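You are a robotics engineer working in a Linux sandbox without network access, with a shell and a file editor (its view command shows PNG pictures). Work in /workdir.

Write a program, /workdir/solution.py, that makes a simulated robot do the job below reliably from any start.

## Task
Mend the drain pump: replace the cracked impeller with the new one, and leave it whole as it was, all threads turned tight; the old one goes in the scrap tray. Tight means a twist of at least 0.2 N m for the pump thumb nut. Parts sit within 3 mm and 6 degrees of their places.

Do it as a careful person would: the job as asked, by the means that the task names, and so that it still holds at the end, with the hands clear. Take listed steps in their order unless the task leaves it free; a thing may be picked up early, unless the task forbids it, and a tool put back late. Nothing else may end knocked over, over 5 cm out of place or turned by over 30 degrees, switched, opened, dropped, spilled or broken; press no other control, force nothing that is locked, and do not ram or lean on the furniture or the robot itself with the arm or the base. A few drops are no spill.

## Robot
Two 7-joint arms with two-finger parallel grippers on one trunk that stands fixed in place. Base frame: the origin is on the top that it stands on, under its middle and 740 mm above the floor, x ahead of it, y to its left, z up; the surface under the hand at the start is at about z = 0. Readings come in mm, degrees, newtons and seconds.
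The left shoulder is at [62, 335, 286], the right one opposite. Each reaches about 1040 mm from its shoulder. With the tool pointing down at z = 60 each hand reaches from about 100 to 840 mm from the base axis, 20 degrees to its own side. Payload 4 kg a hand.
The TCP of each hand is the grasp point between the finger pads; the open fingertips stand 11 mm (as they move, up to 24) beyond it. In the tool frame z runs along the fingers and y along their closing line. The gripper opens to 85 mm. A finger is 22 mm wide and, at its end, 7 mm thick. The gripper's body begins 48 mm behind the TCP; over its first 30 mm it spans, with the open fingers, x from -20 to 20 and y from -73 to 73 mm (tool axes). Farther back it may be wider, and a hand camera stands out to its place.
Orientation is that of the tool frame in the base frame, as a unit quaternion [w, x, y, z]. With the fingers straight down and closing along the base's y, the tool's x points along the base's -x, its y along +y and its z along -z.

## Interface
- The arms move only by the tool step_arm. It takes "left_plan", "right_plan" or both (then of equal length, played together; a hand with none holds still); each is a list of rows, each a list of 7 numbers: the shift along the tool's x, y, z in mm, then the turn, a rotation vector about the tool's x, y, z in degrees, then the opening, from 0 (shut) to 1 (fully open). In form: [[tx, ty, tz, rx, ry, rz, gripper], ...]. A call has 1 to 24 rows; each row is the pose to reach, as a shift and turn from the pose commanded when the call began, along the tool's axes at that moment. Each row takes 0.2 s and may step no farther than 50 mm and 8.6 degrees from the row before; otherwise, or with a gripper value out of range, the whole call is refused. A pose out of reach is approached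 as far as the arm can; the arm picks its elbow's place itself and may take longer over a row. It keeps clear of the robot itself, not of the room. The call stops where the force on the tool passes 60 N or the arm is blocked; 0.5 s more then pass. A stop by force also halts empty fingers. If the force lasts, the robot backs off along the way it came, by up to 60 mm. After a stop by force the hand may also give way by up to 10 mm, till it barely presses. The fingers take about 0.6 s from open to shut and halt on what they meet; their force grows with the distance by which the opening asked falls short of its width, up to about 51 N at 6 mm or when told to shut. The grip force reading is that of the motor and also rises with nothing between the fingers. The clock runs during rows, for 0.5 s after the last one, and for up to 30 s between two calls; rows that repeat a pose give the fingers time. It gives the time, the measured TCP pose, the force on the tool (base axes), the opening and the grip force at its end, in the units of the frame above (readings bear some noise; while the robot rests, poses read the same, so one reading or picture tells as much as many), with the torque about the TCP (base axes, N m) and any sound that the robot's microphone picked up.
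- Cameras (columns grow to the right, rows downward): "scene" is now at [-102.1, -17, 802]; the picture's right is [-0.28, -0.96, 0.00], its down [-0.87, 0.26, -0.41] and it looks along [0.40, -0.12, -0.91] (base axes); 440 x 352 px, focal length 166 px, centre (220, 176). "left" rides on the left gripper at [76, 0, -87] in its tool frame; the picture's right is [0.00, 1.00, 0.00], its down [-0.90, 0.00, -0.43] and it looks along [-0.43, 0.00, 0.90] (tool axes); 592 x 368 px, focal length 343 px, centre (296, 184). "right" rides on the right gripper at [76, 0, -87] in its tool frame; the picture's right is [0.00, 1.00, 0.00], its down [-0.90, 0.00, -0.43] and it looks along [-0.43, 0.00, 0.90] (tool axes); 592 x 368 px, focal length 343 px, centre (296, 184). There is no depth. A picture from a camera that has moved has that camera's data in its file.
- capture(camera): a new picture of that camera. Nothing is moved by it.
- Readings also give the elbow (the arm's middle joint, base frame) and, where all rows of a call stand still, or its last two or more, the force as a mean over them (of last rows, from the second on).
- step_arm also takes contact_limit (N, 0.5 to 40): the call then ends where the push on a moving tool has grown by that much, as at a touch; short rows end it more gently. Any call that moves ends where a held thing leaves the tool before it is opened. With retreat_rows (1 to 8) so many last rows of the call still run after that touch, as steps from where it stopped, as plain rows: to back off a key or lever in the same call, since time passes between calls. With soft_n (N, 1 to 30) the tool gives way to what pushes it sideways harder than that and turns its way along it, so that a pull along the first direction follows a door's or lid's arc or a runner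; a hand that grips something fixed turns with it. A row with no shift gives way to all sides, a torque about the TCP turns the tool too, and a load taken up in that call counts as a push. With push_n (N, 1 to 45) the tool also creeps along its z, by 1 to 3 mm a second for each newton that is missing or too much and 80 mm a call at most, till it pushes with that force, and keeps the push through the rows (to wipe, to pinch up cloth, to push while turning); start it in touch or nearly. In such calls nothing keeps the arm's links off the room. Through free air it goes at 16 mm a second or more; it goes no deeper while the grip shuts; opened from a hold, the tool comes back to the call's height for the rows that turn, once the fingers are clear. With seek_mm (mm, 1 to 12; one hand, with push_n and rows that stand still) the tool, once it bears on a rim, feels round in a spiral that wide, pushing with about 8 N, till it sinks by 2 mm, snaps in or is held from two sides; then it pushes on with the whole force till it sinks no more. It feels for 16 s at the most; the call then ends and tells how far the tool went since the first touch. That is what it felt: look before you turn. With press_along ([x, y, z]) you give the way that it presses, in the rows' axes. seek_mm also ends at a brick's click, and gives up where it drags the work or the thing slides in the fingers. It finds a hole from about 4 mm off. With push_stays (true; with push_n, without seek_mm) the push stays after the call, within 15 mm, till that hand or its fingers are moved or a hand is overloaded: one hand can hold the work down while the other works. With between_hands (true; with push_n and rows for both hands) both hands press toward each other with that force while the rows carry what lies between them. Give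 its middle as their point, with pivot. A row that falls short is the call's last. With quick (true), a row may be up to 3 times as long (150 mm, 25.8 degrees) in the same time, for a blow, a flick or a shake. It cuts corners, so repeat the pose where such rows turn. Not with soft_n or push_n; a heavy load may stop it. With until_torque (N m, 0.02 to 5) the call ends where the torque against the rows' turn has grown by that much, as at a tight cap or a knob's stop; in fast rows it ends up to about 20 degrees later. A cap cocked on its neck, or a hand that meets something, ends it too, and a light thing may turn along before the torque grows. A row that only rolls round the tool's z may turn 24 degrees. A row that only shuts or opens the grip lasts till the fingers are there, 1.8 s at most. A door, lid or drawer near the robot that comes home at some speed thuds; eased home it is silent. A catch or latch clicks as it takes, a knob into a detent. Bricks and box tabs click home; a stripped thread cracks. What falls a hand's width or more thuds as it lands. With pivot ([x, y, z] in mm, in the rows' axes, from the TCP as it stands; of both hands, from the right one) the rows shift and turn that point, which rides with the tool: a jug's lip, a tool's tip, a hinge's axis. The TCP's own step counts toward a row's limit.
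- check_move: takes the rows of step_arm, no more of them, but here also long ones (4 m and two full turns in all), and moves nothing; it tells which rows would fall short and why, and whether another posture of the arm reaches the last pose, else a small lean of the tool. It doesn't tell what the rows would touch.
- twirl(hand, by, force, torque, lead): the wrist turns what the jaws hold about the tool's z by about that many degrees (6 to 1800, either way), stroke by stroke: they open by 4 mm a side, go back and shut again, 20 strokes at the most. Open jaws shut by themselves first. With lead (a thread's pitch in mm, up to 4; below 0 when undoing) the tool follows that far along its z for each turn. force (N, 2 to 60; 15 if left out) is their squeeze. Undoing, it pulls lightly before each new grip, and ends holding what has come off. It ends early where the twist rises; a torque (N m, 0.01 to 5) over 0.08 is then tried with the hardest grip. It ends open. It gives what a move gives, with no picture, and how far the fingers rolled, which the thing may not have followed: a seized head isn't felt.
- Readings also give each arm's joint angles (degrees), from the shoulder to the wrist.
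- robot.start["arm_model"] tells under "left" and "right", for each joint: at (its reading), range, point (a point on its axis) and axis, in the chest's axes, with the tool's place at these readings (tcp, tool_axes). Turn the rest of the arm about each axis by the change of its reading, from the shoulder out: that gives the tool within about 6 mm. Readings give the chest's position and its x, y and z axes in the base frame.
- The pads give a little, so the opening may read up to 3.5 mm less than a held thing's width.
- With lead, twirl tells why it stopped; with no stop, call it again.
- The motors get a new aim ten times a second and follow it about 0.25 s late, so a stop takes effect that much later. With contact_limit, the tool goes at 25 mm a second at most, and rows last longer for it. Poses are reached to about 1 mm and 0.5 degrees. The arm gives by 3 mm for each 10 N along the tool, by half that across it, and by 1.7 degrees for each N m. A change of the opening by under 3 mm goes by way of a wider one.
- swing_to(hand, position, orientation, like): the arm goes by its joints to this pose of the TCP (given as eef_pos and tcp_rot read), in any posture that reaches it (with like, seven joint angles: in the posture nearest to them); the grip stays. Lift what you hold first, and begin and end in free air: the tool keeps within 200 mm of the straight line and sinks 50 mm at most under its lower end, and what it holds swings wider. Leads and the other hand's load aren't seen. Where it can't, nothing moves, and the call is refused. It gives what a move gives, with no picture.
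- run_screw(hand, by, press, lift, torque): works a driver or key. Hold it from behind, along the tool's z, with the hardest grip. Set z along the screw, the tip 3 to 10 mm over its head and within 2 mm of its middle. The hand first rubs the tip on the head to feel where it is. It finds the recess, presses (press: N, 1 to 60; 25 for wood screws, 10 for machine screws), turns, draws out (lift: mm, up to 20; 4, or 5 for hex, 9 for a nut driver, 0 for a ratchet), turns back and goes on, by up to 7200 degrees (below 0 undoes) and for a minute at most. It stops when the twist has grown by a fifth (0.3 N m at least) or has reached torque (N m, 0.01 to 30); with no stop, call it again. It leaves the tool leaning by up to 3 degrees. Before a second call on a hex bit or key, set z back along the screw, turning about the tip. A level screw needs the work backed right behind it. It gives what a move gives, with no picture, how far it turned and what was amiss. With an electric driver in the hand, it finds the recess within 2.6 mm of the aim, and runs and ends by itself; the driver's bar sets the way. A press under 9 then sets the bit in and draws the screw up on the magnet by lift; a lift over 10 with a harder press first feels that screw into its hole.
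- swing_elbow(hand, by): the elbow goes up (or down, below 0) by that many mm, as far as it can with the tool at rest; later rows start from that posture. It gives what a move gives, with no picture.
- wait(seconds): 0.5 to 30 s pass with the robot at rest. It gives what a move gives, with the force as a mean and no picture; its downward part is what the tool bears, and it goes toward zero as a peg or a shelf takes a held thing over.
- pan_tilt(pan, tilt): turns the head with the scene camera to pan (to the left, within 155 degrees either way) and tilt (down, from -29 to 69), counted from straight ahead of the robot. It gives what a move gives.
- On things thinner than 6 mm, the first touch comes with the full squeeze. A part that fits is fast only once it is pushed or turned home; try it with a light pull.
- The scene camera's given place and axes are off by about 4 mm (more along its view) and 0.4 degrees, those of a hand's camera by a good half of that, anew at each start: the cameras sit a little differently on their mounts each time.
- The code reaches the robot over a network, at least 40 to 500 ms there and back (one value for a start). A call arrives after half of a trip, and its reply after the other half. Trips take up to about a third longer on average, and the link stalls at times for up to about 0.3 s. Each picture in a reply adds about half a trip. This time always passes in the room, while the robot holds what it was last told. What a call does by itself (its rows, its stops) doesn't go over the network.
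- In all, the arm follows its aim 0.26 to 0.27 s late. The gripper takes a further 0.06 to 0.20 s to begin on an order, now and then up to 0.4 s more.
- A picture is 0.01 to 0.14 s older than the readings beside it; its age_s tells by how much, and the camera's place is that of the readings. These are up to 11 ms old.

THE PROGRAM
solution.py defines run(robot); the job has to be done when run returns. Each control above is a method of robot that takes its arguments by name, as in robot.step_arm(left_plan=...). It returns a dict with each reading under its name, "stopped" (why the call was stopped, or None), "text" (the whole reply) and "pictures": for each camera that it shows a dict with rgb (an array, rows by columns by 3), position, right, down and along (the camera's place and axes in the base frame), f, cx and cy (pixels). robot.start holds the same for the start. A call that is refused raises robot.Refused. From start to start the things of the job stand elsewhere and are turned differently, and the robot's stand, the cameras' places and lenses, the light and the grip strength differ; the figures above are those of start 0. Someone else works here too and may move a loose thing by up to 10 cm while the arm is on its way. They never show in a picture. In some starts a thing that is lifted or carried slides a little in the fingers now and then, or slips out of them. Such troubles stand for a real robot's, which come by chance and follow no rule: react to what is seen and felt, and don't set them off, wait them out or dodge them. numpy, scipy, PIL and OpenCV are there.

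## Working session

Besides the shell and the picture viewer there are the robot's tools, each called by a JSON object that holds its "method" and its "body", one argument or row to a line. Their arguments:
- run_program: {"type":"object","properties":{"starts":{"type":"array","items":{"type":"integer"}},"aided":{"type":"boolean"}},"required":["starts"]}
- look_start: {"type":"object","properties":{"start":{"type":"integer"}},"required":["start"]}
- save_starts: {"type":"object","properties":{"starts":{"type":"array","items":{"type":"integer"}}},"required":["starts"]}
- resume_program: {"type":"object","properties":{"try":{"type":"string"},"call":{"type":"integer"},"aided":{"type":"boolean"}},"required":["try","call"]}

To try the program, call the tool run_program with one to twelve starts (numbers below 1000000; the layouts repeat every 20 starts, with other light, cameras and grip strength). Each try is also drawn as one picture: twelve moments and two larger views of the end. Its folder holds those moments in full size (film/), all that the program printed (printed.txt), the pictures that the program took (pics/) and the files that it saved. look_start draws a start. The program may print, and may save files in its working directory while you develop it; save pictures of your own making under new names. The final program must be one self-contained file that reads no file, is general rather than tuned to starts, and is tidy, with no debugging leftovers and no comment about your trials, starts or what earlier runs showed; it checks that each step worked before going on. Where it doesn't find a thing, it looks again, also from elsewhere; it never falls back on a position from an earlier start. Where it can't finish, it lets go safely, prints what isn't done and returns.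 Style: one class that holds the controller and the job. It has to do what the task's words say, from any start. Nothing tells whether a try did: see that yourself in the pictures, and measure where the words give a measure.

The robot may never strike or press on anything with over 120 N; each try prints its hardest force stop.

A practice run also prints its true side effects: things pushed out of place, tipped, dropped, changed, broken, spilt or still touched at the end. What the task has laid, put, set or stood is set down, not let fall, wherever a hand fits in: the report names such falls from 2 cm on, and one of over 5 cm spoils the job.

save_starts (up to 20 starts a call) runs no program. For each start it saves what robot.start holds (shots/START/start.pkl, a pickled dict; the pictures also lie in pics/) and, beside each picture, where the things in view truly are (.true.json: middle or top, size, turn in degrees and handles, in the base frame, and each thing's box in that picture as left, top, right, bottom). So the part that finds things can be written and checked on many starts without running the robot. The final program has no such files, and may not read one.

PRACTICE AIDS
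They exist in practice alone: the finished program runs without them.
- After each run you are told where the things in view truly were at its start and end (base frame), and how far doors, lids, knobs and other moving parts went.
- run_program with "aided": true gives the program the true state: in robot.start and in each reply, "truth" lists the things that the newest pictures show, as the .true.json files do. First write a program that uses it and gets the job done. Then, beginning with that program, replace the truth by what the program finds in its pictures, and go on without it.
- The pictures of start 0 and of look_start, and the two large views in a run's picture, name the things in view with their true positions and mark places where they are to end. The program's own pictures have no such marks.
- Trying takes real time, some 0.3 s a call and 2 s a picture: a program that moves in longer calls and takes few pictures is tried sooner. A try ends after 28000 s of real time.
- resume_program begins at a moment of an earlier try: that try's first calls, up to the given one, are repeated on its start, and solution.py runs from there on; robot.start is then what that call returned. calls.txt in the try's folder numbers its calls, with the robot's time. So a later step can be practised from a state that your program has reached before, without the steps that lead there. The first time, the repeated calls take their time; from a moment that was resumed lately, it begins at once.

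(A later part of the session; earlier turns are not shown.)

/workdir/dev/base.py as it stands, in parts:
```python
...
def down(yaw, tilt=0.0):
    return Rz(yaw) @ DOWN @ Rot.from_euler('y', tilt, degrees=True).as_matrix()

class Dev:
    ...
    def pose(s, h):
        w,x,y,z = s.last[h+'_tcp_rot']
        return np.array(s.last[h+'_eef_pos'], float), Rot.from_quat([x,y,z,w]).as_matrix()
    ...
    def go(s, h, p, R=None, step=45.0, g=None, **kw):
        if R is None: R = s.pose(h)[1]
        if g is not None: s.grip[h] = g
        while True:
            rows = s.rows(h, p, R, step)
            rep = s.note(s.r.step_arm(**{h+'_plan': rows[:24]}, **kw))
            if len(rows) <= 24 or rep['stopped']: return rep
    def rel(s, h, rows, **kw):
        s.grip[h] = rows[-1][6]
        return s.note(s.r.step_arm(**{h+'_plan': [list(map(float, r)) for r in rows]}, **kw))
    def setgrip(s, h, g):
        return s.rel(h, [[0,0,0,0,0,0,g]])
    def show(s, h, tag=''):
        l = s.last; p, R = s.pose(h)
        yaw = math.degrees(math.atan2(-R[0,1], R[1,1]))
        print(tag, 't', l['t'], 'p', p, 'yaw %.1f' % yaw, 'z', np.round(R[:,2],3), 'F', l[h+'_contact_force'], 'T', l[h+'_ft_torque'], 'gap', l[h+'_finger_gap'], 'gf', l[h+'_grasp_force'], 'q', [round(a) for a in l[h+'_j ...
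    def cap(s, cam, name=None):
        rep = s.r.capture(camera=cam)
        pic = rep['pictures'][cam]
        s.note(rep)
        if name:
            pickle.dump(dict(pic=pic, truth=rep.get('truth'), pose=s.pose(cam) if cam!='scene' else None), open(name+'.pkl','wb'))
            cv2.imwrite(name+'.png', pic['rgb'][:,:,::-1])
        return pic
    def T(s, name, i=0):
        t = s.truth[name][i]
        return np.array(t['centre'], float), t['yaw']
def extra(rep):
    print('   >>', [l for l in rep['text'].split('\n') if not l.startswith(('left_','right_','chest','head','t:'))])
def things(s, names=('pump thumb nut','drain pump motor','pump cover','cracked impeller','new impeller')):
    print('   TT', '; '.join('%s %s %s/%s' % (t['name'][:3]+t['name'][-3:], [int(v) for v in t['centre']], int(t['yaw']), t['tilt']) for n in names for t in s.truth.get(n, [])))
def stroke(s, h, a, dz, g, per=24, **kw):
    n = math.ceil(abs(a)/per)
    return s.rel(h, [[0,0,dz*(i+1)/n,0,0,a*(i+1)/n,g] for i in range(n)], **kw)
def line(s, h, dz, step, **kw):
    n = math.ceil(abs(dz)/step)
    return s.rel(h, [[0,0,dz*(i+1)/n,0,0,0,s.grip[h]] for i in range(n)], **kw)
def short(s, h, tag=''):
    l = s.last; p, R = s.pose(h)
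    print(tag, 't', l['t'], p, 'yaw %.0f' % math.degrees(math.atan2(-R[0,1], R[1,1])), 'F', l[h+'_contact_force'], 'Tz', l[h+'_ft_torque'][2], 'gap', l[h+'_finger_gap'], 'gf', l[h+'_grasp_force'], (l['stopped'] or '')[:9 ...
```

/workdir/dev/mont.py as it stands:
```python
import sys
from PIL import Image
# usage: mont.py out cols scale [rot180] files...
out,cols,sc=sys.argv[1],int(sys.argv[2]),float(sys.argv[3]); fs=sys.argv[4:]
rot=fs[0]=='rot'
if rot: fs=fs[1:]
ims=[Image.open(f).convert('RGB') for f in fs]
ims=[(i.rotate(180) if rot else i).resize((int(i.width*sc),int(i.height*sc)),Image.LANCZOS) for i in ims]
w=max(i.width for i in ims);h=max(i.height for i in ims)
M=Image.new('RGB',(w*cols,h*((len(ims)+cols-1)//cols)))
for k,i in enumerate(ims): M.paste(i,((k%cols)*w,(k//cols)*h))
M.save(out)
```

{"method": "resume_program", "body": {
  "try": "runs/007_start0",
  "call": 54,
  "aided": true
}}

```text
start 0: the program ran to its end; ended at 416 s after 63 calls; force stops 0; side effects: none; picture: runs/008_start0/film.png
truly, at the start (base frame, mm): drain pump motor middle [253.0, 8.0, 42.0], turned -86.0 degrees; new impeller middle [291.0, 319.0, 9.0], turned 57.0 degrees; pump cover middle [238.0, 7.0, 82.0], turned -86.0 degrees; pump thumb nut middle [250.0, 56.0, 84.0], turned -86.0 degrees; pump thumb nut middle [256.0, -40.0, 84.0], turned -86.0 degrees; cracked impeller middle [253.0, 8.0, 69.0], turned -86.0 degrees; pmp scrap top [231.0, -256.0, 4.0], turned -63.0 degrees; drain pump leaflet middle [515.0, 14.0, 133.0], turned -90.0 degrees; spares tray middle [215.0, 231.0, 7.0], turned -104.0 degrees; scrap tray middle [231.0, -256.0, 7.0], turned -63.0 degrees
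truly, at the end (base frame, mm): drain pump motor middle [255.0, 6.0, 42.0], turned -79.0 degrees; new impeller middle [291.0, 319.0, 9.0], turned 57.0 degrees; pump cover middle [129.0, -90.0, 24.0], turned -130.0 degrees; pump thumb nut middle [329.0, 100.0, 12.0], turned -15.0 degrees; pump thumb nut middle [330.0, -111.0, 12.0], turned -65.0 degrees; cracked impeller middle [254.0, 6.0, 69.0], turned -80.0 degrees; pmp scrap top [231.0, -256.0, 4.0], turned -63.0 degrees; spares tray middle [215.0, 231.0, 7.0], turned -104.0 degrees; drain pump leaflet middle [515.0, 14.0, 133.0], turned -90.0 degrees; scrap tray middle [231.0, -256.0, 7.0], turned -63.0 degrees
119 F [-1.6, 3.5, 0.5] Tz -0.01 gap 25.3 gf 10.4 stopped in row 2 (left hand): the force on the tool changed by as much as was asked; the c
   TT pumnut [245, 53, 90] -105/0; pumnut [330, -111, 12] -65/0; drator [254, 6, 42] -79/0
fwd 6 t 376.2 [245.9  52.7 116.3] yaw -120 F [-0.7, 1.5, -0.3] Tz 0.02 gap 25.2 gf 13.6 
pull t 377.8 [246.6  52.  120.6] yaw -120 F [-1.2, 0.5, 0.5] Tz -0.01 gap 25.2 gf 13.6 
   TT pumnut [247, 52, 96] 74/1; pumnut [330, -111, 12] -65/0; drator [255, 6, 42] -79/0
touch t 385.7 [329.2  99.8  37.1] yaw 150 F [1.0, 1.1, 1.0] Tz -0.02 gap 25.2 gf 47.6 stopped in row 7 (left hand): the force on the tool changed by as much as was asked; the c
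 t 390.3 p [253.5   6.1 149.8] yaw -169.0 z [-0.002 -0.004 -1.   ] F [-0.8, -0.4, 0.2] T [0.03, 0.0, -0.04] gap 38.2 gf 0.0 q [79, 22, 26, 114, -13, 47, -56] stop None
   TT pumnut [329, 100, 12] -15/0; pumnut [330, -111, 12] -65/0; drator [255, 6, 42] -79/0; pumver [240, 3, 82] -80/0; craler [254, 6, 69] -80/0; newler [291, 319, 9] 57/0
grip cover t 392.7 [255.    6.7 112.2] yaw -169 F [0.3, -0.1, 0.5] Tz 0.0 gap 26.6 gf 50.8 
lift t 394.7 [255.2   5.8 121.7] yaw -169 F [0.8, -0.4, -0.1] Tz -0.01 gap 26.6 gf 50.5 
   TT pumnut [329, 100, 12] -15/0; pumnut [330, -111, 12] -65/0; drator [255, 6, 42] -79/0; pumver [240, 3, 91] -79/0; craler [254, 6, 69] -80/0; newler [291, 319, 9] 57/0
lift t 396.6 [255.6   5.8 144.2] yaw -169 F [0.5, -0.4, 0.4] Tz -0.02 gap 26.6 gf 50.7 
 t 400.3 p [139.1 109.6 173.9] yaw 140.4 z [-0.005 -0.002 -1.   ] F [-0.9, -0.4, -0.7] T [-0.03, -0.04, 0.01] gap 26.6 gf 50.7 q [85, 1, 16, 134, -1, 45, -29] stop None
 t 402.1 p [ 138.8 -100.4  175.7] yaw 139.9 z [ 0.003  0.001 -1.   ] F [0.7, 0.5, -0.3] T [-0.02, 0.04, 0.04] gap 26.6 gf 50.7 q [89, 25, 14, 100, -7, 55, -33] stop None
 t 403.6 p [ 140.  -100.5   61.9] yaw 139.8 z [ 0.004 -0.001 -1.   ] F [0.1, -0.2, -0.2] T [-0.02, -0.02, 0.01] gap 26.6 gf 50.8 q [87, 37, 12, 107, -11, 37, -29] stop None
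touch t 405.7 [ 140.4 -100.5   54.5] yaw 140 F [-0.4, -0.5, -0.5] Tz -0.03 gap 26.6 gf 50.8 stopped in row 6 (left hand): the force on the tool changed by as much as was asked; the c
   TT pumnut [329, 100, 12] -15/0; pumnut [330, -111, 12] -65/0; drator [255, 6, 42] -79/0; pumver [129, -90, 24] -130/0; craler [254, 6, 69] -80/0; newler [291, 319, 9] 57/0
   TT pumnut [329, 100, 12] -15/0; pumnut [330, -111, 12] -65/0; drator [255, 6, 42] -79/0; pumver [129, -90, 24] -130/0; craler [254, 6, 69] -80/0; newler [291, 319, 9] 57/0
```

```bash
cd /workdir; cut -c1-200 $(ls -d runs/* | tail -1)/printed.txt | head -32
```

```text
 t 318.3 p [246.8  51.3 114.2] yaw 59.9 z [ 0.004  0.005 -1.   ] F [0.0, -1.2, 0.0] T [0.02, -0.01, 0.01] gap 31.6 gf 0.2 q [10, 42, -71, 122, 51, 55, 10] stop None
fwd 0 t 322.6 [245.8  52.1 114.1] yaw -120 F [0.8, 0.2, 0.2] Tz 0.03 gap 25.0 gf 13.8 
   TT pumnut [246, 52, 87] 74/0; pumnut [330, -111, 12] -65/0; drator [254, 5, 42] -80/0
fwd 1 t 330.9 [245.6  51.8 113.9] yaw -120 F [-0.9, 2.4, 0.8] Tz 0.04 gap 25.1 gf 13.7 
   TT pumnut [246, 53, 88] -106/0; pumnut [330, -111, 12] -65/0; drator [255, 5, 42] -80/0
fwd 2 t 339.2 [245.8  52.5 114.5] yaw -120 F [-0.7, 1.8, -0.6] Tz -0.02 gap 25.3 gf 13.9 
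   TT pumnut [246, 52, 88] 75/0; pumnut [330, -111, 12] -65/0; drator [254, 5, 42] -80/0
fwd 3 t 347.6 [245.5  53.  114.4] yaw -120 F [-0.8, 4.7, 0.0] Tz -0.03 gap 25.4 gf 10.4 
   TT pumnut [245, 52, 89] -105/0; pumnut [330, -111, 12] -65/0; drator [254, 5, 42] -79/0
fwd 4 t 357.0 [246.5  52.8 114.8] yaw -120 F [-1.7, 2.7, 0.6] Tz -0.04 gap 25.3 gf 14.1 
pull t 358.2 [246.6  52.8 114.7] yaw -120 F [0.0, 1.7, 0.2] Tz -0.01 gap 25.3 gf 13.5 stopped in row 3 (left hand): the force on the tool changed by as much as was asked; the c
   TT pumnut [247, 53, 89] 75/0; pumnut [330, -111, 12] -65/0; drator [255, 6, 42] -80/0
fwd 5 t 366.6 [245.6  53.7 115.5] yaw -120 F [-0.9, 3.0, 0.7] Tz -0.04 gap 25.3 gf 10.6 
pull t 367.7 [245.6  53.7 115.4] yaw -119 F [-1.6, 3.5, 0.5] Tz -0.01 gap 25.3 gf 10.4 stopped in row 2 (left hand): the force on the tool changed by as much as was asked; the c
   TT pumnut [245, 53, 90] -105/0; pumnut [330, -111, 12] -65/0; drator [254, 6, 42] -79/0
fwd 6 t 376.2 [245.9  52.7 116.3] yaw -120 F [-0.7, 1.5, -0.3] Tz 0.02 gap 25.2 gf 13.6 
pull t 377.8 [246.6  52.  120.6] yaw -120 F [-1.2, 0.5, 0.5] Tz -0.01 gap 25.2 gf 13.6 
   TT pumnut [247, 52, 96] 74/1; pumnut [330, -111, 12] -65/0; drator [255, 6, 42] -79/0
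touch t 385.7 [329.2  99.8  37.1] yaw 150 F [1.0, 1.1, 1.0] Tz -0.02 gap 25.2 gf 47.6 stopped in row 7 (left hand): the force on the tool changed by as much as was asked; the c
 t 390.3 p [253.5   6.1 149.8] yaw -169.0 z [-0.002 -0.004 -1.   ] F [-0.8, -0.4, 0.2] T [0.03, 0.0, -0.04] gap 38.2 gf 0.0 q [79, 22, 26, 114, -13, 47, -56] stop None
   TT pumnut [329, 100, 12] -15/0; pumnut [330, -111, 12] -65/0; drator [255, 6, 42] -79/0; pumver [240, 3, 82] -80/0; craler [254, 6, 69] -80/0; newler [291, 319, 9] 57/0
grip cover t 392.7 [255.    6.7 112.2] yaw -169 F [0.3, -0.1, 0.5] Tz 0.0 gap 26.6 gf 50.8 
lift t 394.7 [255.2   5.8 121.7] yaw -169 F [0.8, -0.4, -0.1] Tz -0.01 gap 26.6 gf 50.5 
   TT pumnut [329, 100, 12] -15/0; pumnut [330, -111, 12] -65/0; drator [255, 6, 42] -79/0; pumver [240, 3, 91] -79/0; craler [254, 6, 69] -80/0; newler [291, 319, 9] 57/0
lift t 396.6 [255.6   5.8 144.2] yaw -169 F [0.5, -0.4, 0.4] Tz -0.02 gap 26.6 gf 50.7 
 t 400.3 p [139.1 109.6 173.9] yaw 140.4 z [-0.005 -0.002 -1.   ] F [-0.9, -0.4, -0.7] T [-0.03, -0.04, 0.01] gap 26.6 gf 50.7 q [85, 1, 16, 134, -1, 45, -29] stop None
 t 402.1 p [ 138.8 -100.4  175.7] yaw 139.9 z [ 0.003  0.001 -1.   ] F [0.7, 0.5, -0.3] T [-0.02, 0.04, 0.04] gap 26.6 gf 50.7 q [89, 25, 14, 100, -7, 55, -33] stop None
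 t 403.6 p [ 140.  -100.5   61.9] yaw 139.8 z [ 0.004 -0.001 -1.   ] F [0.1, -0.2, -0.2] T [-0.02, -0.02, 0.01] gap 26.6 gf 50.8 q [87, 37, 12, 107, -11, 37, -29] stop None
touch t 405.7 [ 140.4 -100.5   54.5] yaw 140 F [-0.4, -0.5, -0.5] Tz -0.03 gap 26.6 gf 50.8 stopped in row 6 (left hand): the force on the tool changed by as much as was asked; the c
   TT pumnut [329, 100, 12] -15/0; pumnut [330, -111, 12] -65/0; drator [255, 6, 42] -79/0; pumver [129, -90, 24] -130/0; craler [254, 6, 69] -80/0; newler [291, 319, 9] 57/0
   TT pumnut [329, 100, 12] -15/0; pumnut [330, -111, 12] -65/0; drator [255, 6, 42] -79/0; pumver [129, -90, 24] -130/0; craler [254, 6, 69] -80/0; newler [291, 319, 9] 57/0
```

```bash
cd /workdir/runs/008_start0; python3 ../../dev/mont.py /workdir/pics/m1.png 3 1 held1.png held2.png cover_over.png cover_grip.png cover_up.png cover_low.png cover_parked.png bare_a.png bare_b.png; tail -2 calls.txt
```

```text
116 414.6 s capture
117 416.2 s step_arm
```

View /workdir/pics/m1.png

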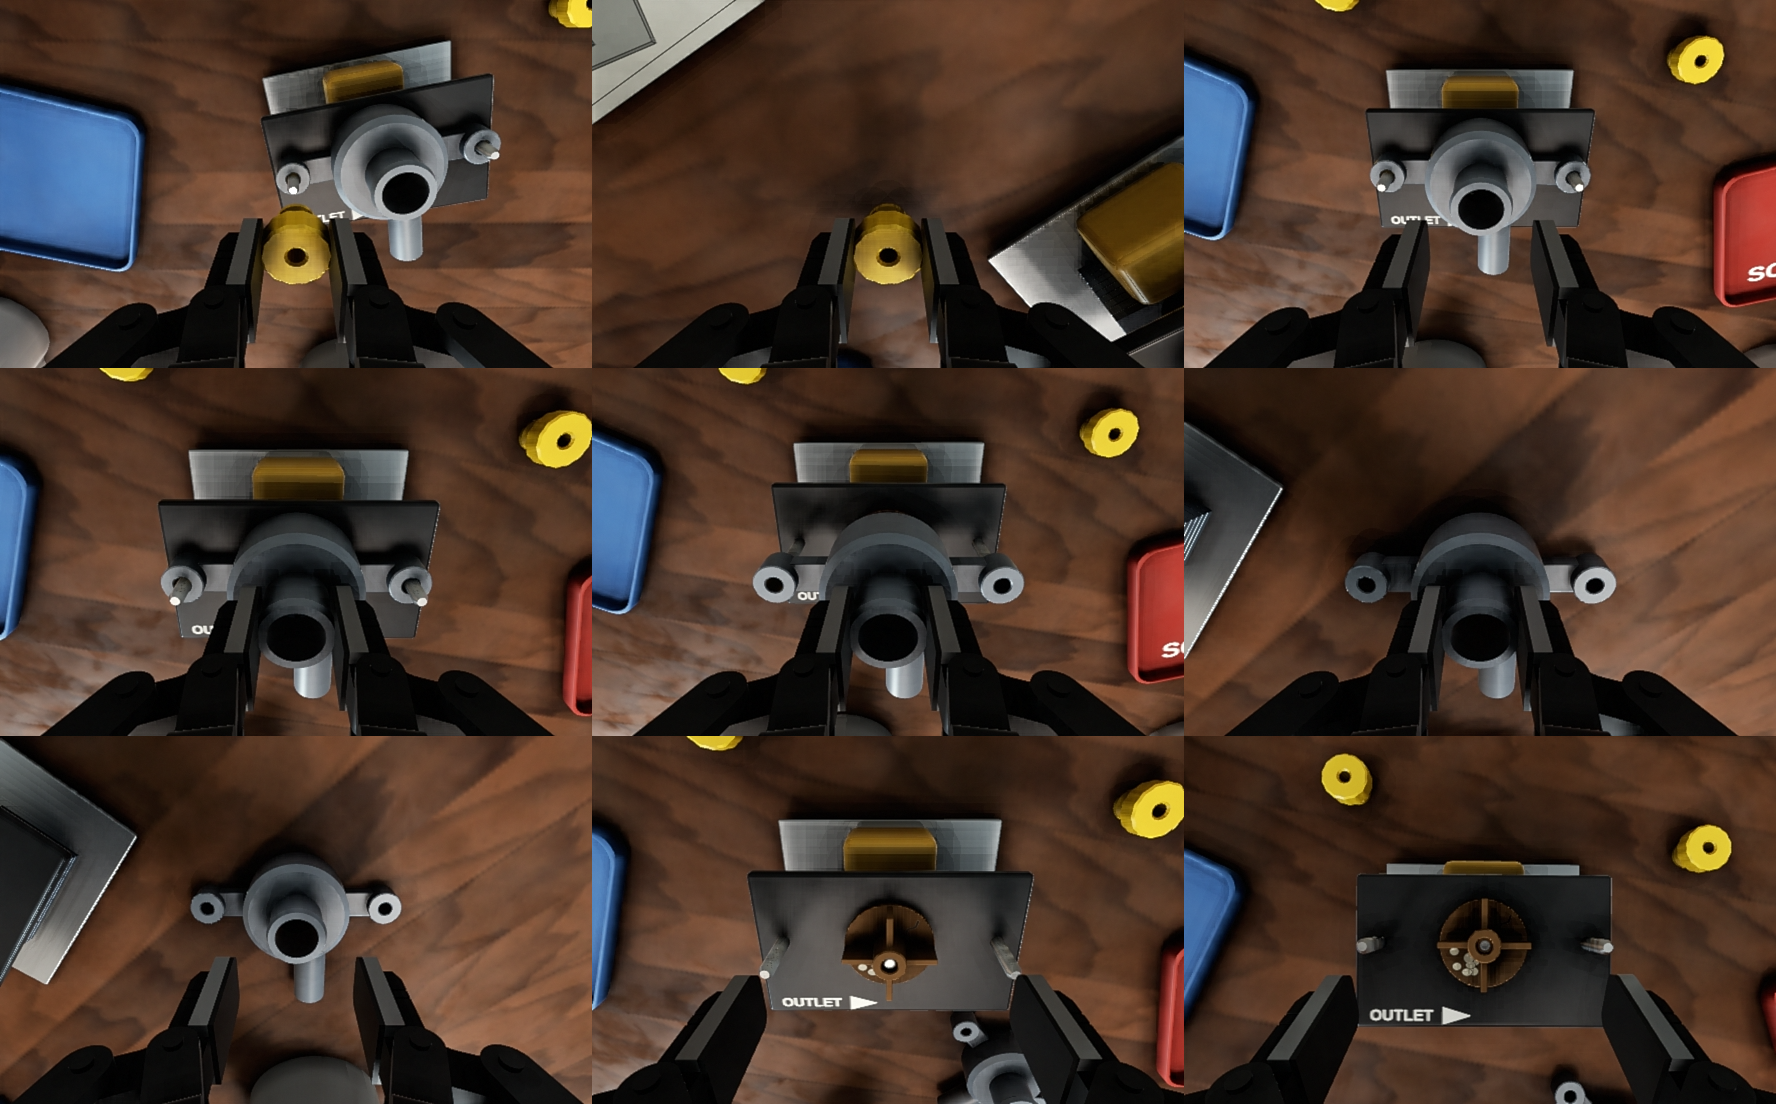

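```bash
cd /workdir; cat > dev/e7.py <<'EOF'
def run(robot):
    s = Dev(robot)
    h = 'left'; s.grip[h] = 1.0
    N = ('drain pump motor', 'cracked impeller', 'new impeller')
    s.cap(h, 'b0')
    m, yaw = s.T('cracked impeller'); m[0] += 0.4
    s.go(h, [m[0], m[1], 125], down(yaw+225), g=46/85)
    s.go(h, [m[0], m[1], 110], down(yaw+225)); s.cap(h, 'old_over')
    line(s, h, 21, 3, contact_limit=3.0); short(s, h, 'down')
    s.setgrip(h, 0.0); short(s, h, 'grip'); s.cap(h, 'old_grip'); things(s, N)
    for k in range(6):
        rep = line(s, h, -2, 1); short(s, h, 'pull'); things(s, N); extra(rep)
    line(s, h, -30, 5); short(s, h, 'pull'); things(s, N); s.cap(h, 'old_up')
    t, _ = s.T('scrap tray')
    s.go(h, [m[0], m[1], 140], down(120))
    s.go(h, [t[0], t[1], 140], down(120)); s.cap(h, 'tray_over')
    s.go(h, [t[0], t[1], 45], down(120)); s.show(h)
    line(s, h, 20, 2, contact_limit=2.0); short(s, h, 'touch')
    s.setgrip(h, 0.55); things(s, N)
    s.go(h, [t[0], t[1], 100], down(120)); s.cap(h, 'old_in')
    s.go(h, [t[0], t[1], 170], down(120))
    s.go(h, [m[0], m[1], 170], down(190), g=1.0)
    s.go(h, [m[0], m[1], 110], down(190)); s.cap(h, 'shaft_a')
    s.go(h, [m[0]-20, m[1], 105], down(190, 25)); s.cap(h, 'shaft_b')
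    s.go(h, [m[0]+10, m[1], 100], down(170, -15)); s.cap(h, 'shaft_c')
    s.go(h, [m[0], m[1], 110], down(100)); s.cap(h, 'shaft_d')
    s.go(h, [m[0], m[1], 110], down(10)); s.cap(h, 'shaft_e')
    s.go(h, [m[0], m[1], 200], down(60)); s.show(h)
    s.go(h, [300, 150, 350], down(60)); s.show(h)
    s.go(h, [230, 330, 490], down(60)); s.show(h)
    h = 'right'
    s.go(h, [350, -200, 400], down(-90)); s.show(h)
    s.go(h, [300, 0, 200], down(-120)); s.show(h)
    n, yaw = s.T('new impeller')
    s.go(h, [n[0], n[1], 120], down(yaw-135), g=46/85); s.show(h)
    s.go(h, [n[0], n[1], 55], down(yaw-135)); s.show(h); s.cap(h, 'new_over'); things(s, N)
    s.cap('scene', 'scene')
EOF
cat dev/base.py dev/e7.py > solution.py
```

```text
(no output)
```

{"method": "resume_program", "body": {
  "try": "runs/008_start0",
  "call": 117,
  "aided": true
}}

```text
start 0: the program crashed; ended at 468 s after 40 calls; force stops 0; side effects: none; picture: runs/009_start0/film.png
truly, at the start (base frame, mm): drain pump motor middle [253.0, 8.0, 42.0], turned -86.0 degrees; new impeller middle [291.0, 319.0, 9.0], turned 57.0 degrees; pump cover middle [238.0, 7.0, 82.0], turned -86.0 degrees; pump thumb nut middle [250.0, 56.0, 84.0], turned -86.0 degrees; pump thumb nut middle [256.0, -40.0, 84.0], turned -86.0 degrees; cracked impeller middle [253.0, 8.0, 69.0], turned -86.0 degrees; pmp scrap top [231.0, -256.0, 4.0], turned -63.0 degrees; drain pump leaflet middle [515.0, 14.0, 133.0], turned -90.0 degrees; spares tray middle [215.0, 231.0, 7.0], turned -104.0 degrees; scrap tray middle [231.0, -256.0, 7.0], turned -63.0 degrees
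truly, at the end (base frame, mm): drain pump motor middle [255.0, 6.0, 42.0], turned -79.0 degrees; new impeller middle [291.0, 319.0, 9.0], turned 57.0 degrees; pump cover middle [129.0, -90.0, 24.0], turned -130.0 degrees; pump thumb nut middle [329.0, 100.0, 12.0], turned -15.0 degrees; pump thumb nut middle [330.0, -111.0, 12.0], turned -65.0 degrees; cracked impeller middle [232.0, -255.0, 13.0], turned -105.0 degrees; pmp scrap top [231.0, -256.0, 4.0], turned -63.0 degrees; drain pump leaflet middle [515.0, 14.0, 133.0], turned -90.0 degrees; spares tray middle [215.0, 231.0, 7.0], turned -104.0 degrees; scrap tray middle [231.0, -256.0, 7.0], turned -63.0 degrees
ll t 427.8 [254.5   6.2  96.9] yaw 145 F [-0.8, 0.5, -0.2] Tz 0.03 gap 24.7 gf 50.7 
   TT drator [255, 6, 42] -79/0; craler [255, 6, 77] -80/1
   >> ["left joints allow a turn about the tool's z of: [270.0, -200.0]"]
pull t 428.9 [254.5   6.2  99. ] yaw 145 F [0.4, 0.2, -0.8] Tz -0.03 gap 24.7 gf 50.9 
   TT drator [255, 6, 42] -79/0; craler [255, 6, 79] -80/1
   >> ["left joints allow a turn about the tool's z of: [270.0, -200.0]"]
pull t 430.0 [254.4   6.2 101.4] yaw 145 F [-0.5, -0.8, -0.1] Tz 0.03 gap 24.7 gf 50.6 
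   TT drator [255, 6, 42] -79/0; craler [255, 6, 81] -80/1
   >> ["left joints allow a turn about the tool's z of: [270.0, -200.0]"]
pull t 431.9 [253.9   6.  130.9] yaw 145 F [0.4, 0.5, -0.6] Tz 0.01 gap 24.7 gf 50.2 
   TT drator [255, 6, 42] -79/0; craler [254, 6, 111] -80/1
 t 437.1 p [ 231.2 -255.4   44.8] yaw 119.8 z [-0.002 -0.003 -1.   ] F [0.4, -0.4, 0.4] T [0.0, 0.0, 0.0] gap 24.7 gf 50.7 q [76, 55, 6, 68, -6, 57, -9] stop None
touch t 439.4 [ 231.5 -255.6   33.4] yaw 120 F [-0.4, -0.5, -0.3] Tz 0.01 gap 24.7 gf 50.9 stopped in row 8 (left hand): the force on the tool changed by as much as was asked; the c
   TT drator [255, 6, 42] -79/0; craler [232, -255, 13] -105/0
 t 459.3 p [253.8   6.4 199.8] yaw 60.3 z [-0.003 -0.002 -1.   ] F [-0.6, -0.9, -0.7] T [0.05, 0.01, 0.03] gap 85.3 gf 0.1 q [40, 18, -24, 108, 9, 56, 52] stop None
 t 461.0 p [299.4 150.1 350.6] yaw 59.9 z [ 0.003 -0.001 -1.   ] F [-0.4, 0.6, 0.6] T [-0.01, 0.01, 0.01] gap 85.3 gf 0.0 q [19, -1, -17, 100, 0, 81, 84] stop None
 t 462.9 p [229.9 329.6 490.8] yaw 59.8 z [ 0.005 -0.001 -1.   ] F [0.4, 0.0, 0.0] T [0.04, 0.0, 0.02] gap 85.3 gf 0.0 q [11, -18, 6, 86, 2, 111, 116] stop None
 t 466.0 p [ 349.1 -200.   400.5] yaw -90.2 z [-0.004 -0.001 -1.   ] F [0.4, -0.3, 0.1] T [0.01, -0.01, 0.01] gap 85.2 gf 0.0 q [14, 1, -11, 89, 0, 91, 66] stop None
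 t 468.1 p [300.7   0.5 198.6] yaw -119.9 z [ 0.004  0.    -1.   ] F [0.0, 0.5, -0.2] T [0.01, 0.03, -0.03] gap 85.2 gf 0.1 q [40, 22, -19, 102, 8, 57, -2] stop None
Traceback (most recent call last):
  File "solution.py", line 109, in run
    n, yaw = s.T('new impeller')
             ~~~^^^^^^^^^^^^^^^^
  File "solution.py", line 61, in T
    t = s.truth[name][i]
        ~~~~~~~^^^^^^
KeyError: 'new impeller'
```

```bash
cd /workdir; cut -c1-200 $(ls -d runs/* | tail -1)/printed.txt | head -24
```

```text
down t 421.8 [255.1   6.4  89. ] yaw 145 F [-0.2, 1.4, 0.5] Tz -0.01 gap 46.2 gf 0.1 
grip t 423.1 [254.8   5.9  89.3] yaw 145 F [0.2, -0.5, 0.4] Tz -0.02 gap 24.7 gf 50.8 
   TT drator [255, 6, 42] -79/0; craler [255, 6, 69] -80/1
pull t 424.4 [254.9   6.1  90.5] yaw 145 F [-1.1, -0.4, -0.4] Tz 0.02 gap 24.7 gf 50.8 
   TT drator [255, 6, 42] -79/0; craler [255, 6, 70] -80/1
   >> ["left joints allow a turn about the tool's z of: [270.0, -210.0]"]
pull t 425.5 [254.8   6.   93. ] yaw 145 F [-0.3, 0.0, -0.3] Tz 0.03 gap 24.7 gf 50.9 
   TT drator [255, 6, 42] -79/0; craler [255, 6, 73] -80/1
   >> ["left joints allow a turn about the tool's z of: [270.0, -200.0]"]
pull t 426.6 [254.6   6.4  95. ] yaw 145 F [-0.2, 0.6, 0.2] Tz 0.03 gap 24.7 gf 50.6 
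   TT drator [255, 6, 42] -79/0; craler [255, 6, 75] -80/1
   >> ["left joints allow a turn about the tool's z of: [270.0, -200.0]"]
pull t 427.8 [254.5   6.2  96.9] yaw 145 F [-0.8, 0.5, -0.2] Tz 0.03 gap 24.7 gf 50.7 
   TT drator [255, 6, 42] -79/0; craler [255, 6, 77] -80/1
   >> ["left joints allow a turn about the tool's z of: [270.0, -200.0]"]
pull t 428.9 [254.5   6.2  99. ] yaw 145 F [0.4, 0.2, -0.8] Tz -0.03 gap 24.7 gf 50.9 
   TT drator [255, 6, 42] -79/0; craler [255, 6, 79] -80/1
   >> ["left joints allow a turn about the tool's z of: [270.0, -200.0]"]
pull t 430.0 [254.4   6.2 101.4] yaw 145 F [-0.5, -0.8, -0.1] Tz 0.03 gap 24.7 gf 50.6 
   TT drator [255, 6, 42] -79/0; craler [255, 6, 81] -80/1
   >> ["left joints allow a turn about the tool's z of: [270.0, -200.0]"]
pull t 431.9 [253.9   6.  130.9] yaw 145 F [0.4, 0.5, -0.6] Tz 0.01 gap 24.7 gf 50.2 
   TT drator [255, 6, 42] -79/0; craler [254, 6, 111] -80/1
 t 437.1 p [ 231.2 -255.4   44.8] yaw 119.8 z [-0.002 -0.003 -1.   ] F [0.4, -0.4, 0.4] T [0.0, 0.0, 0.0] gap 24.7 gf 50.7 q [76, 55, 6, 68, -6, 57, -9] stop None
```

```bash
cd /workdir/runs/009_start0; python3 ../../dev/mont.py /workdir/pics/m1.png 3 1 old_over.png old_grip.png old_up.png old_in.png shaft_a.png shaft_b.png shaft_c.png shaft_d.png shaft_e.png; tail -2 calls.txt
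```

```text
156 466.0 s step_arm
157 468.1 s step_arm
```

View /workdir/pics/m1.png

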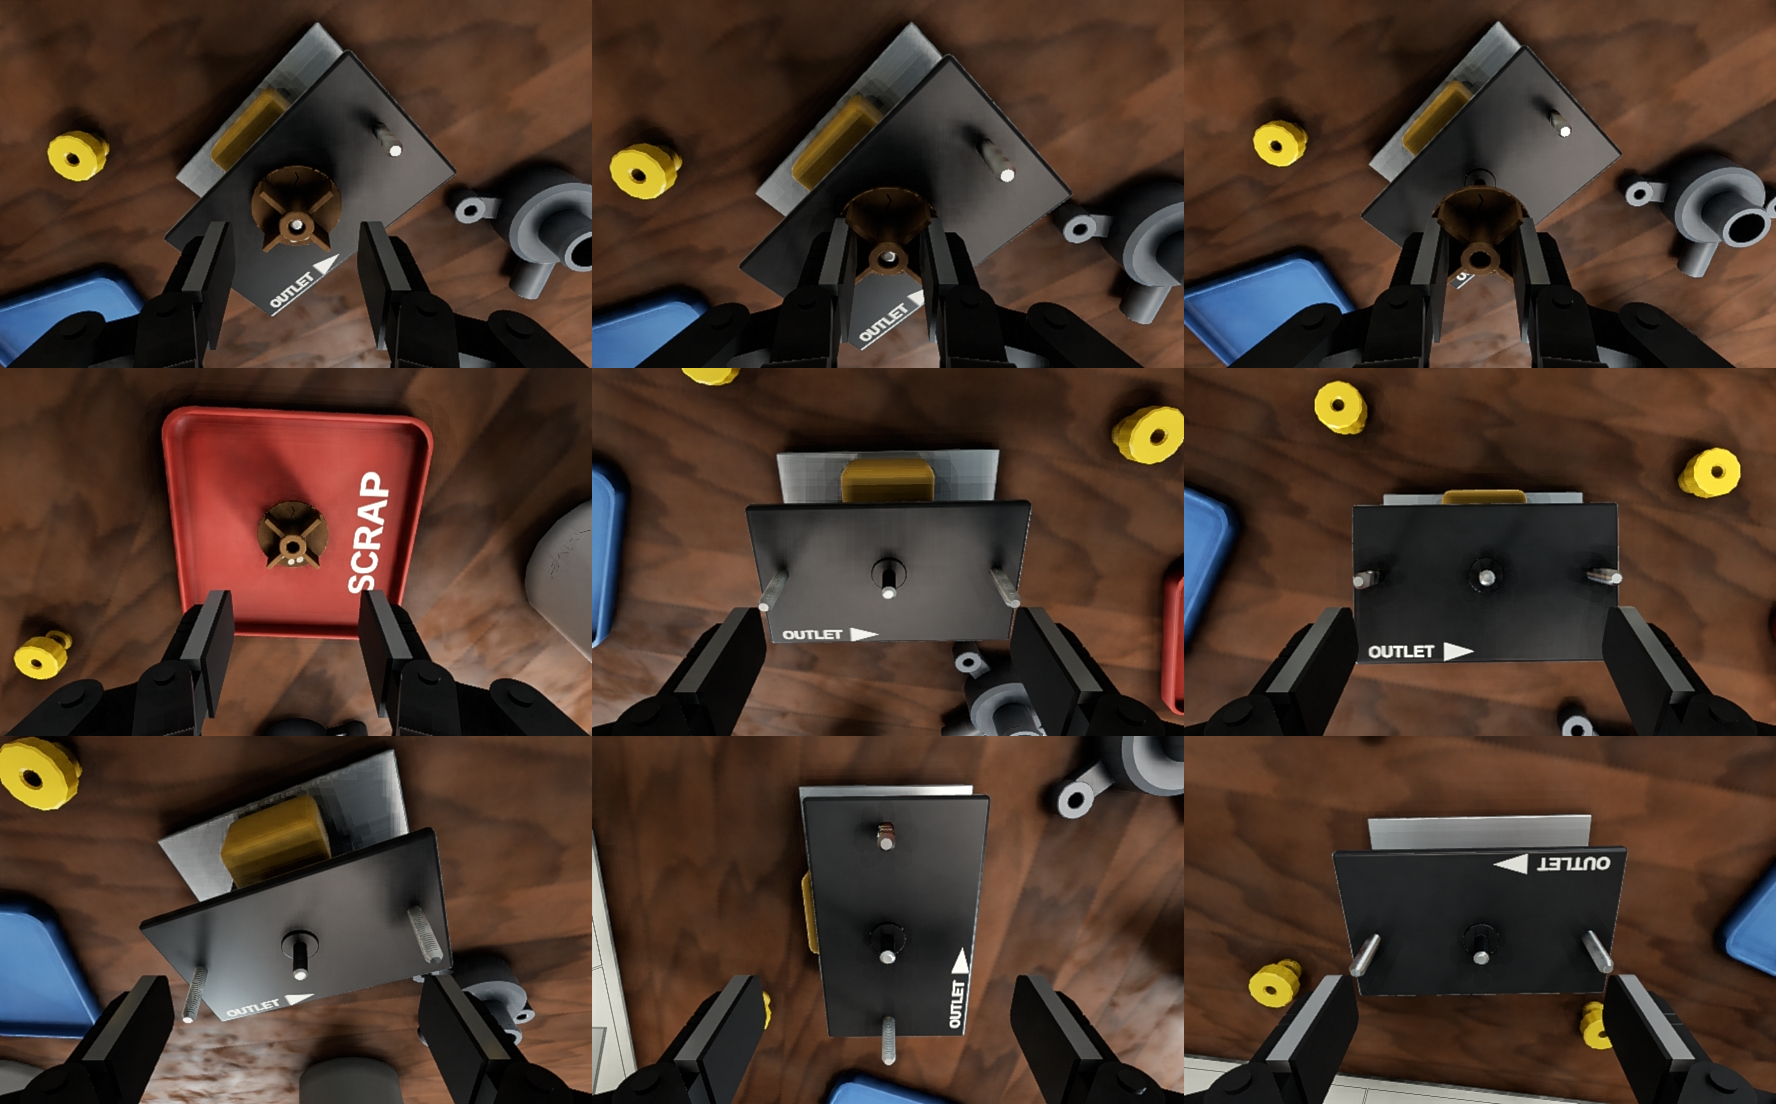

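```bash
cd /workdir; cat > dev/e8.py <<'EOF'
def run(robot):
    s = Dev(robot)
    h = 'right'
    N = ('drain pump motor', 'new impeller')
    n, yaw = [291, 319], 57
    s.go(h, [n[0], n[1], 120], down(yaw-135), g=46/85); s.show(h)
    s.go(h, [n[0], n[1], 55], down(yaw-135)); s.show(h); s.cap(h, 'new_over'); things(s, N)
    s.cap('scene', 'scene')
    line(s, h, 25.5, 3, contact_limit=3.0); short(s, h, 'down')
    s.setgrip(h, 0.0); short(s, h, 'grip'); s.cap(h, 'new_grip'); things(s, N)
    s.go(h, [n[0], n[1], 130], down(yaw-135)); s.cap(h, 'new_up')
    s.go(h, [254.7, 6, 130], down(-170)); s.cap(h, 'new_above')
    s.go(h, [254.7, 6, 112], down(-170)); s.cap(h, 'new_above2'); things(s, N); short(s, h, 'above')
    line(s, h, 28, 2, contact_limit=3.0); short(s, h, 'down'); things(s, N); s.cap(h, 'new_on')
    rep = s.rel(h, [[0,0,0,0,0,0,0]]*5, push_n=10); short(s, h, 'push'); extra(rep); things(s, N)
    rep = line(s, h, -5, 1, contact_limit=2.0); short(s, h, 'pull'); things(s, N)
    rep = s.rel(h, [[0,0,0,0,0,0,0]]*5, push_n=20, seek_mm=4); short(s, h, 'seek'); extra(rep); things(s, N)
    rep = line(s, h, -9, 1, contact_limit=25.0); short(s, h, 'pull'); things(s, N)
    line(s, h, 28, 2, contact_limit=3.0); short(s, h, 'down'); things(s, N)
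    s.setgrip(h, 0.5); things(s, N)
    s.go(h, [254.7, 6, 120], down(-170)); s.cap(h, 'new_done')
    # cover
    N = ('drain pump motor', 'new impeller', 'pump cover')
    s.go(h, [254.7, 6, 180], down(-170))
    s.go(h, [350, -150, 400], down(-90))
    s.go(h, [230, -330, 490], down(-60)); s.show(h)
    h = 'left'
    s.go(h, [300, 150, 350], down(100))
    s.go(h, [140.4, -100.4, 175], down(140), g=0.5)
    s.go(h, [140.4, -100.4, 90], down(140)); s.cap(h, 'cov_over')
    s.go(h, [140.4, -100.4, 54.5], down(140))
    s.setgrip(h, 0.0); short(s, h, 'grip')
    s.go(h, [140.4, -100.4, 170], down(140))
    s.go(h, [254.7, 6, 170], down(190.7))
    s.go(h, [254.7, 6, 143], down(190.7)); s.cap(h, 'cov_above'); things(s, N); short(s, h, 'above')
    line(s, h, 36, 2, contact_limit=3.0); short(s, h, 'down'); things(s, N); s.cap(h, 'cov_on')
EOF
cat dev/base.py dev/e8.py > solution.py
```

```text
(no output)
```

{"method": "resume_program", "body": {
  "try": "runs/009_start0",
  "call": 157,
  "aided": true
}}

```text
start 0: the program ran to its end; ended at 536 s after 38 calls; force stops 0; side effects: pmp cover is still touched; picture: runs/010_start0/film.png
truly, at the start (base frame, mm): drain pump motor middle [253.0, 8.0, 42.0], turned -86.0 degrees; new impeller middle [291.0, 319.0, 9.0], turned 57.0 degrees; pump cover middle [238.0, 7.0, 82.0], turned -86.0 degrees; pump thumb nut middle [250.0, 56.0, 84.0], turned -86.0 degrees; pump thumb nut middle [256.0, -40.0, 84.0], turned -86.0 degrees; cracked impeller middle [253.0, 8.0, 69.0], turned -86.0 degrees; pmp scrap top [231.0, -256.0, 4.0], turned -63.0 degrees; drain pump leaflet middle [515.0, 14.0, 133.0], turned -90.0 degrees; spares tray middle [215.0, 231.0, 7.0], turned -104.0 degrees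; scrap tray middle [231.0, -256.0, 7.0], turned -63.0 degrees
truly, at the end (base frame, mm): drain pump motor middle [261.0, 5.0, 42.0], turned -79.0 degrees; new impeller middle [261.0, 4.0, 69.0], turned -35.0 degrees; pump cover middle [239.0, 2.0, 108.0], turned -79.0 degrees; pump thumb nut middle [329.0, 100.0, 12.0], turned -15.0 degrees; pump thumb nut middle [330.0, -111.0, 12.0], turned -65.0 degrees; cracked impeller middle [232.0, -255.0, 13.0], turned -105.0 degrees; pmp scrap top [231.0, -256.0, 4.0], turned -63.0 degrees; drain pump leaflet middle [515.0, 14.0, 133.0], turned -90.0 degrees; spares tray middle [215.0, 231.0, 7.0], turned -104.0 degrees; scrap tray middle [231.0, -256.0, 7.0], turned -63.0 degrees
68, -22, 39, 21, 75, 24] stop None
   TT drator [255, 6, 42] -79/0; newler [291, 319, 9] 57/0
down t 475.4 [291.1 318.8  30.9] yaw -78 F [1.4, 0.5, 0.6] Tz 0.01 gap 46.5 gf 0.1 
grip t 477.8 [291.2 319.1  30.9] yaw -78 F [-0.5, 0.1, 2.5] Tz -0.02 gap 24.8 gf 51.0 
   TT drator [255, 6, 42] -79/0; newler [291, 319, 9] 57/1
   TT drator [255, 6, 42] -79/0; newler [256, 6, 90] -35/1
above t 484.1 [255.8   5.8 112. ] yaw -170 F [-0.1, -0.6, -0.3] Tz 0.02 gap 24.8 gf 50.7 
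down t 487.6 [254.7   5.8  90.8] yaw -170 F [-0.9, 0.3, 0.2] Tz 0.03 gap 24.8 gf 51.1 stopped in row 13 (right hand): the force on the tool changed by as much as was asked; the
   TT drator [255, 6, 42] -79/0; newler [255, 6, 69] -35/1
push t 489.6 [254.7   6.1  90.8] yaw -170 F [-0.7, -1.6, 9.8] Tz 0.02 gap 24.8 gf 50.7 
   >> ["right joints allow a turn about the tool's z of: [180.0, -290.0]"]
   TT drator [255, 6, 42] -79/0; newler [255, 6, 69] -35/1
pull t 491.3 [254.7   6.1  90.8] yaw -170 F [0.7, 0.1, 0.8] Tz -0.02 gap 24.8 gf 51.3 
   TT drator [255, 6, 42] -79/0; newler [255, 6, 69] -35/1
seek t 508.6 [262.2   7.3  90.6] yaw -170 F [-0.2, 5.7, 6.6] Tz 0.02 gap 24.8 gf 50.3 
   >> ["right joints allow a turn about the tool's z of: [180.0, -290.0]", 'the right tool went since the first touch: [7.3, 1.4, -0.1]']
   TT drator [262, 8, 42] -80/0; newler [262, 8, 69] -35/1
pull t 511.1 [261.1   3.9  95.9] yaw -170 F [-0.1, 2.3, -1.7] Tz 0.0 gap 24.8 gf 51.3 
   TT drator [261, 5, 42] -79/0; newler [261, 4, 74] -35/1
down t 512.7 [260.9   4.   90.8] yaw -170 F [0.8, 3.1, -0.1] Tz 0.0 gap 24.8 gf 50.8 stopped in row 5 (right hand): the force on the tool changed by as much as was asked; the 
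   TT drator [261, 5, 42] -79/0; newler [261, 4, 69] -35/1
   TT drator [261, 5, 42] -79/0; newler [261, 4, 69] -35/0
 t 520.9 p [ 229.3 -328.5  490.3] yaw -59.8 z [-0.001 -0.002 -1.   ] F [-0.5, 0.2, 0.2] T [-0.01, 0.03, -0.02] gap 42.5 gf 0.0 q [25, -18, 13, 87, 4, 111, 109] stop None
grip t 529.7 [ 139.9 -101.5   54.3] yaw 140 F [0.1, 0.1, 0.5] Tz 0.04 gap 26.4 gf 50.5 
   TT drator [261, 5, 42] -79/0; newler [261, 4, 69] -35/0; pumver [240, 3, 113] -79/0
above t 534.0 [255.9   5.4 143.2] yaw -169 F [0.2, 0.0, -0.2] Tz -0.01 gap 26.4 gf 51.0 
down t 536.0 [254.8   4.6 138.6] yaw -169 F [0.0, -0.9, 0.0] Tz -0.01 gap 26.4 gf 50.9 stopped in row 5 (left hand): the force on the tool changed by as much as was asked; the c
   TT drator [261, 5, 42] -79/0; newler [261, 4, 69] -35/0; pumver [239, 2, 108] -79/0
```

```bash
cd /workdir; cut -c1-230 $(ls -d runs/* | tail -1)/printed.txt | head -14
```

```text
 t 470.5 p [291.3 317.9 121. ] yaw -77.9 z [ 0.  0. -1.] F [-0.3, -0.6, 0.9] T [0.05, 0.02, -0.01] gap 46.5 gf 0.0 q [65, 65, -23, 34, 21, 83, 25] stop None
 t 471.6 p [291.  318.7  55.4] yaw -78.0 z [-0.     0.003 -1.   ] F [0.0, 0.8, 0.0] T [-0.02, 0.01, 0.02] gap 46.5 gf 0.0 q [64, 68, -22, 39, 21, 75, 24] stop None
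   TT drator [255, 6, 42] -79/0; newler [291, 319, 9] 57/0
down t 475.4 [291.1 318.8  30.9] yaw -78 F [1.4, 0.5, 0.6] Tz 0.01 gap 46.5 gf 0.1 
grip t 477.8 [291.2 319.1  30.9] yaw -78 F [-0.5, 0.1, 2.5] Tz -0.02 gap 24.8 gf 51.0 
   TT drator [255, 6, 42] -79/0; newler [291, 319, 9] 57/1
   TT drator [255, 6, 42] -79/0; newler [256, 6, 90] -35/1
above t 484.1 [255.8   5.8 112. ] yaw -170 F [-0.1, -0.6, -0.3] Tz 0.02 gap 24.8 gf 50.7 
down t 487.6 [254.7   5.8  90.8] yaw -170 F [-0.9, 0.3, 0.2] Tz 0.03 gap 24.8 gf 51.1 stopped in row 13 (right hand): the force on the tool changed by as much as was asked; the
   TT drator [255, 6, 42] -79/0; newler [255, 6, 69] -35/1
push t 489.6 [254.7   6.1  90.8] yaw -170 F [-0.7, -1.6, 9.8] Tz 0.02 gap 24.8 gf 50.7 
   >> ["right joints allow a turn about the tool's z of: [180.0, -290.0]"]
   TT drator [255, 6, 42] -79/0; newler [255, 6, 69] -35/1
pull t 491.3 [254.7   6.1  90.8] yaw -170 F [0.7, 0.1, 0.8] Tz -0.02 gap 24.8 gf 51.3 
```

```bash
cd /workdir; tail -1 runs/010_start0/calls.txt; cat > dev/e9.py <<'EOF'
def run(robot):
    s = Dev(robot)
    h = 'left'; s.grip[h] = 0
    N = ('drain pump motor', 'pump cover')
    s.cap(h, 'a')
    m = np.array([261.0, 4.5])
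    for off in (3.0, 2.2, 1.5, 0.8, 0):
        s.go(h, [m[0]-off, m[1], 142], down(191)); s.go(h, [m[0]-off, m[1], 142], down(191)); short(s, h, 'above %.1f' % off)
        line(s, h, 36, 2, contact_limit=3.0); short(s, h, 'down'); things(s, N)
        if s.pose(h)[0][2] < 115: break
    s.setgrip(h, 0.5); things(s, N)
    s.go(h, [m[0], m[1], 150], down(191)); s.cap(h, 'cover_done')
    N = ('drain pump motor', 'pump thumb nut')
    s.go(h, [330, -110.7, 150], down(120), g=0.5)
    s.go(h, [330, -110.7, 70], down(120)); s.cap(h, 'nut_over'); things(s, N)
    s.go(h, [330, -110.7, 38.5], down(120))
    s.setgrip(h, 0); short(s, h, 'grip')
    s.go(h, [330, -110.7, 150], down(120))
    m, yaw = s.T('drain pump motor')
    c = m[:2] + 48*np.array([math.cos(math.radians(yaw)), math.sin(math.radians(yaw))])
    print('stud', c)
    s.go(h, [c[0], c[1], 150], down(230))
    s.go(h, [c[0], c[1], 130], down(230)); s.cap(h, 'nut_above')
    for off in (3.0, 2.2, 1.5, 0.8, 0):
        s.go(h, [c[0]-off, c[1], 126], down(230)); s.go(h, [c[0]-off, c[1], 126], down(230)); short(s, h, 'above %.1f' % off)
        line(s, h, 20, 1.5, contact_limit=3.0); short(s, h, 'down'); things(s, N)
        if s.pose(h)[0][2] < 118.5: break
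    s.cap(h, 'nut_on')
    g = 23/85
    for k in range(3):
        s.setgrip(h, g)
        stroke(s, h, 180, 0.5, g, per=15); short(s, h, 'fwd %d' % k); things(s, N)
        rep = line(s, h, -4, 1, contact_limit=2.0); short(s, h, 'pull'); things(s, N)
        if not rep['stopped']:
            line(s, h, 8, 1, contact_limit=3.0); short(s, h, 'down')
        s.setgrip(h, 31.5/85)
        stroke(s, h, -180, 0, 31.5/85, per=24); things(s, N)
EOF
cat dev/base.py dev/e9.py > solution.py
```

```text
195 536.1 s capture
```

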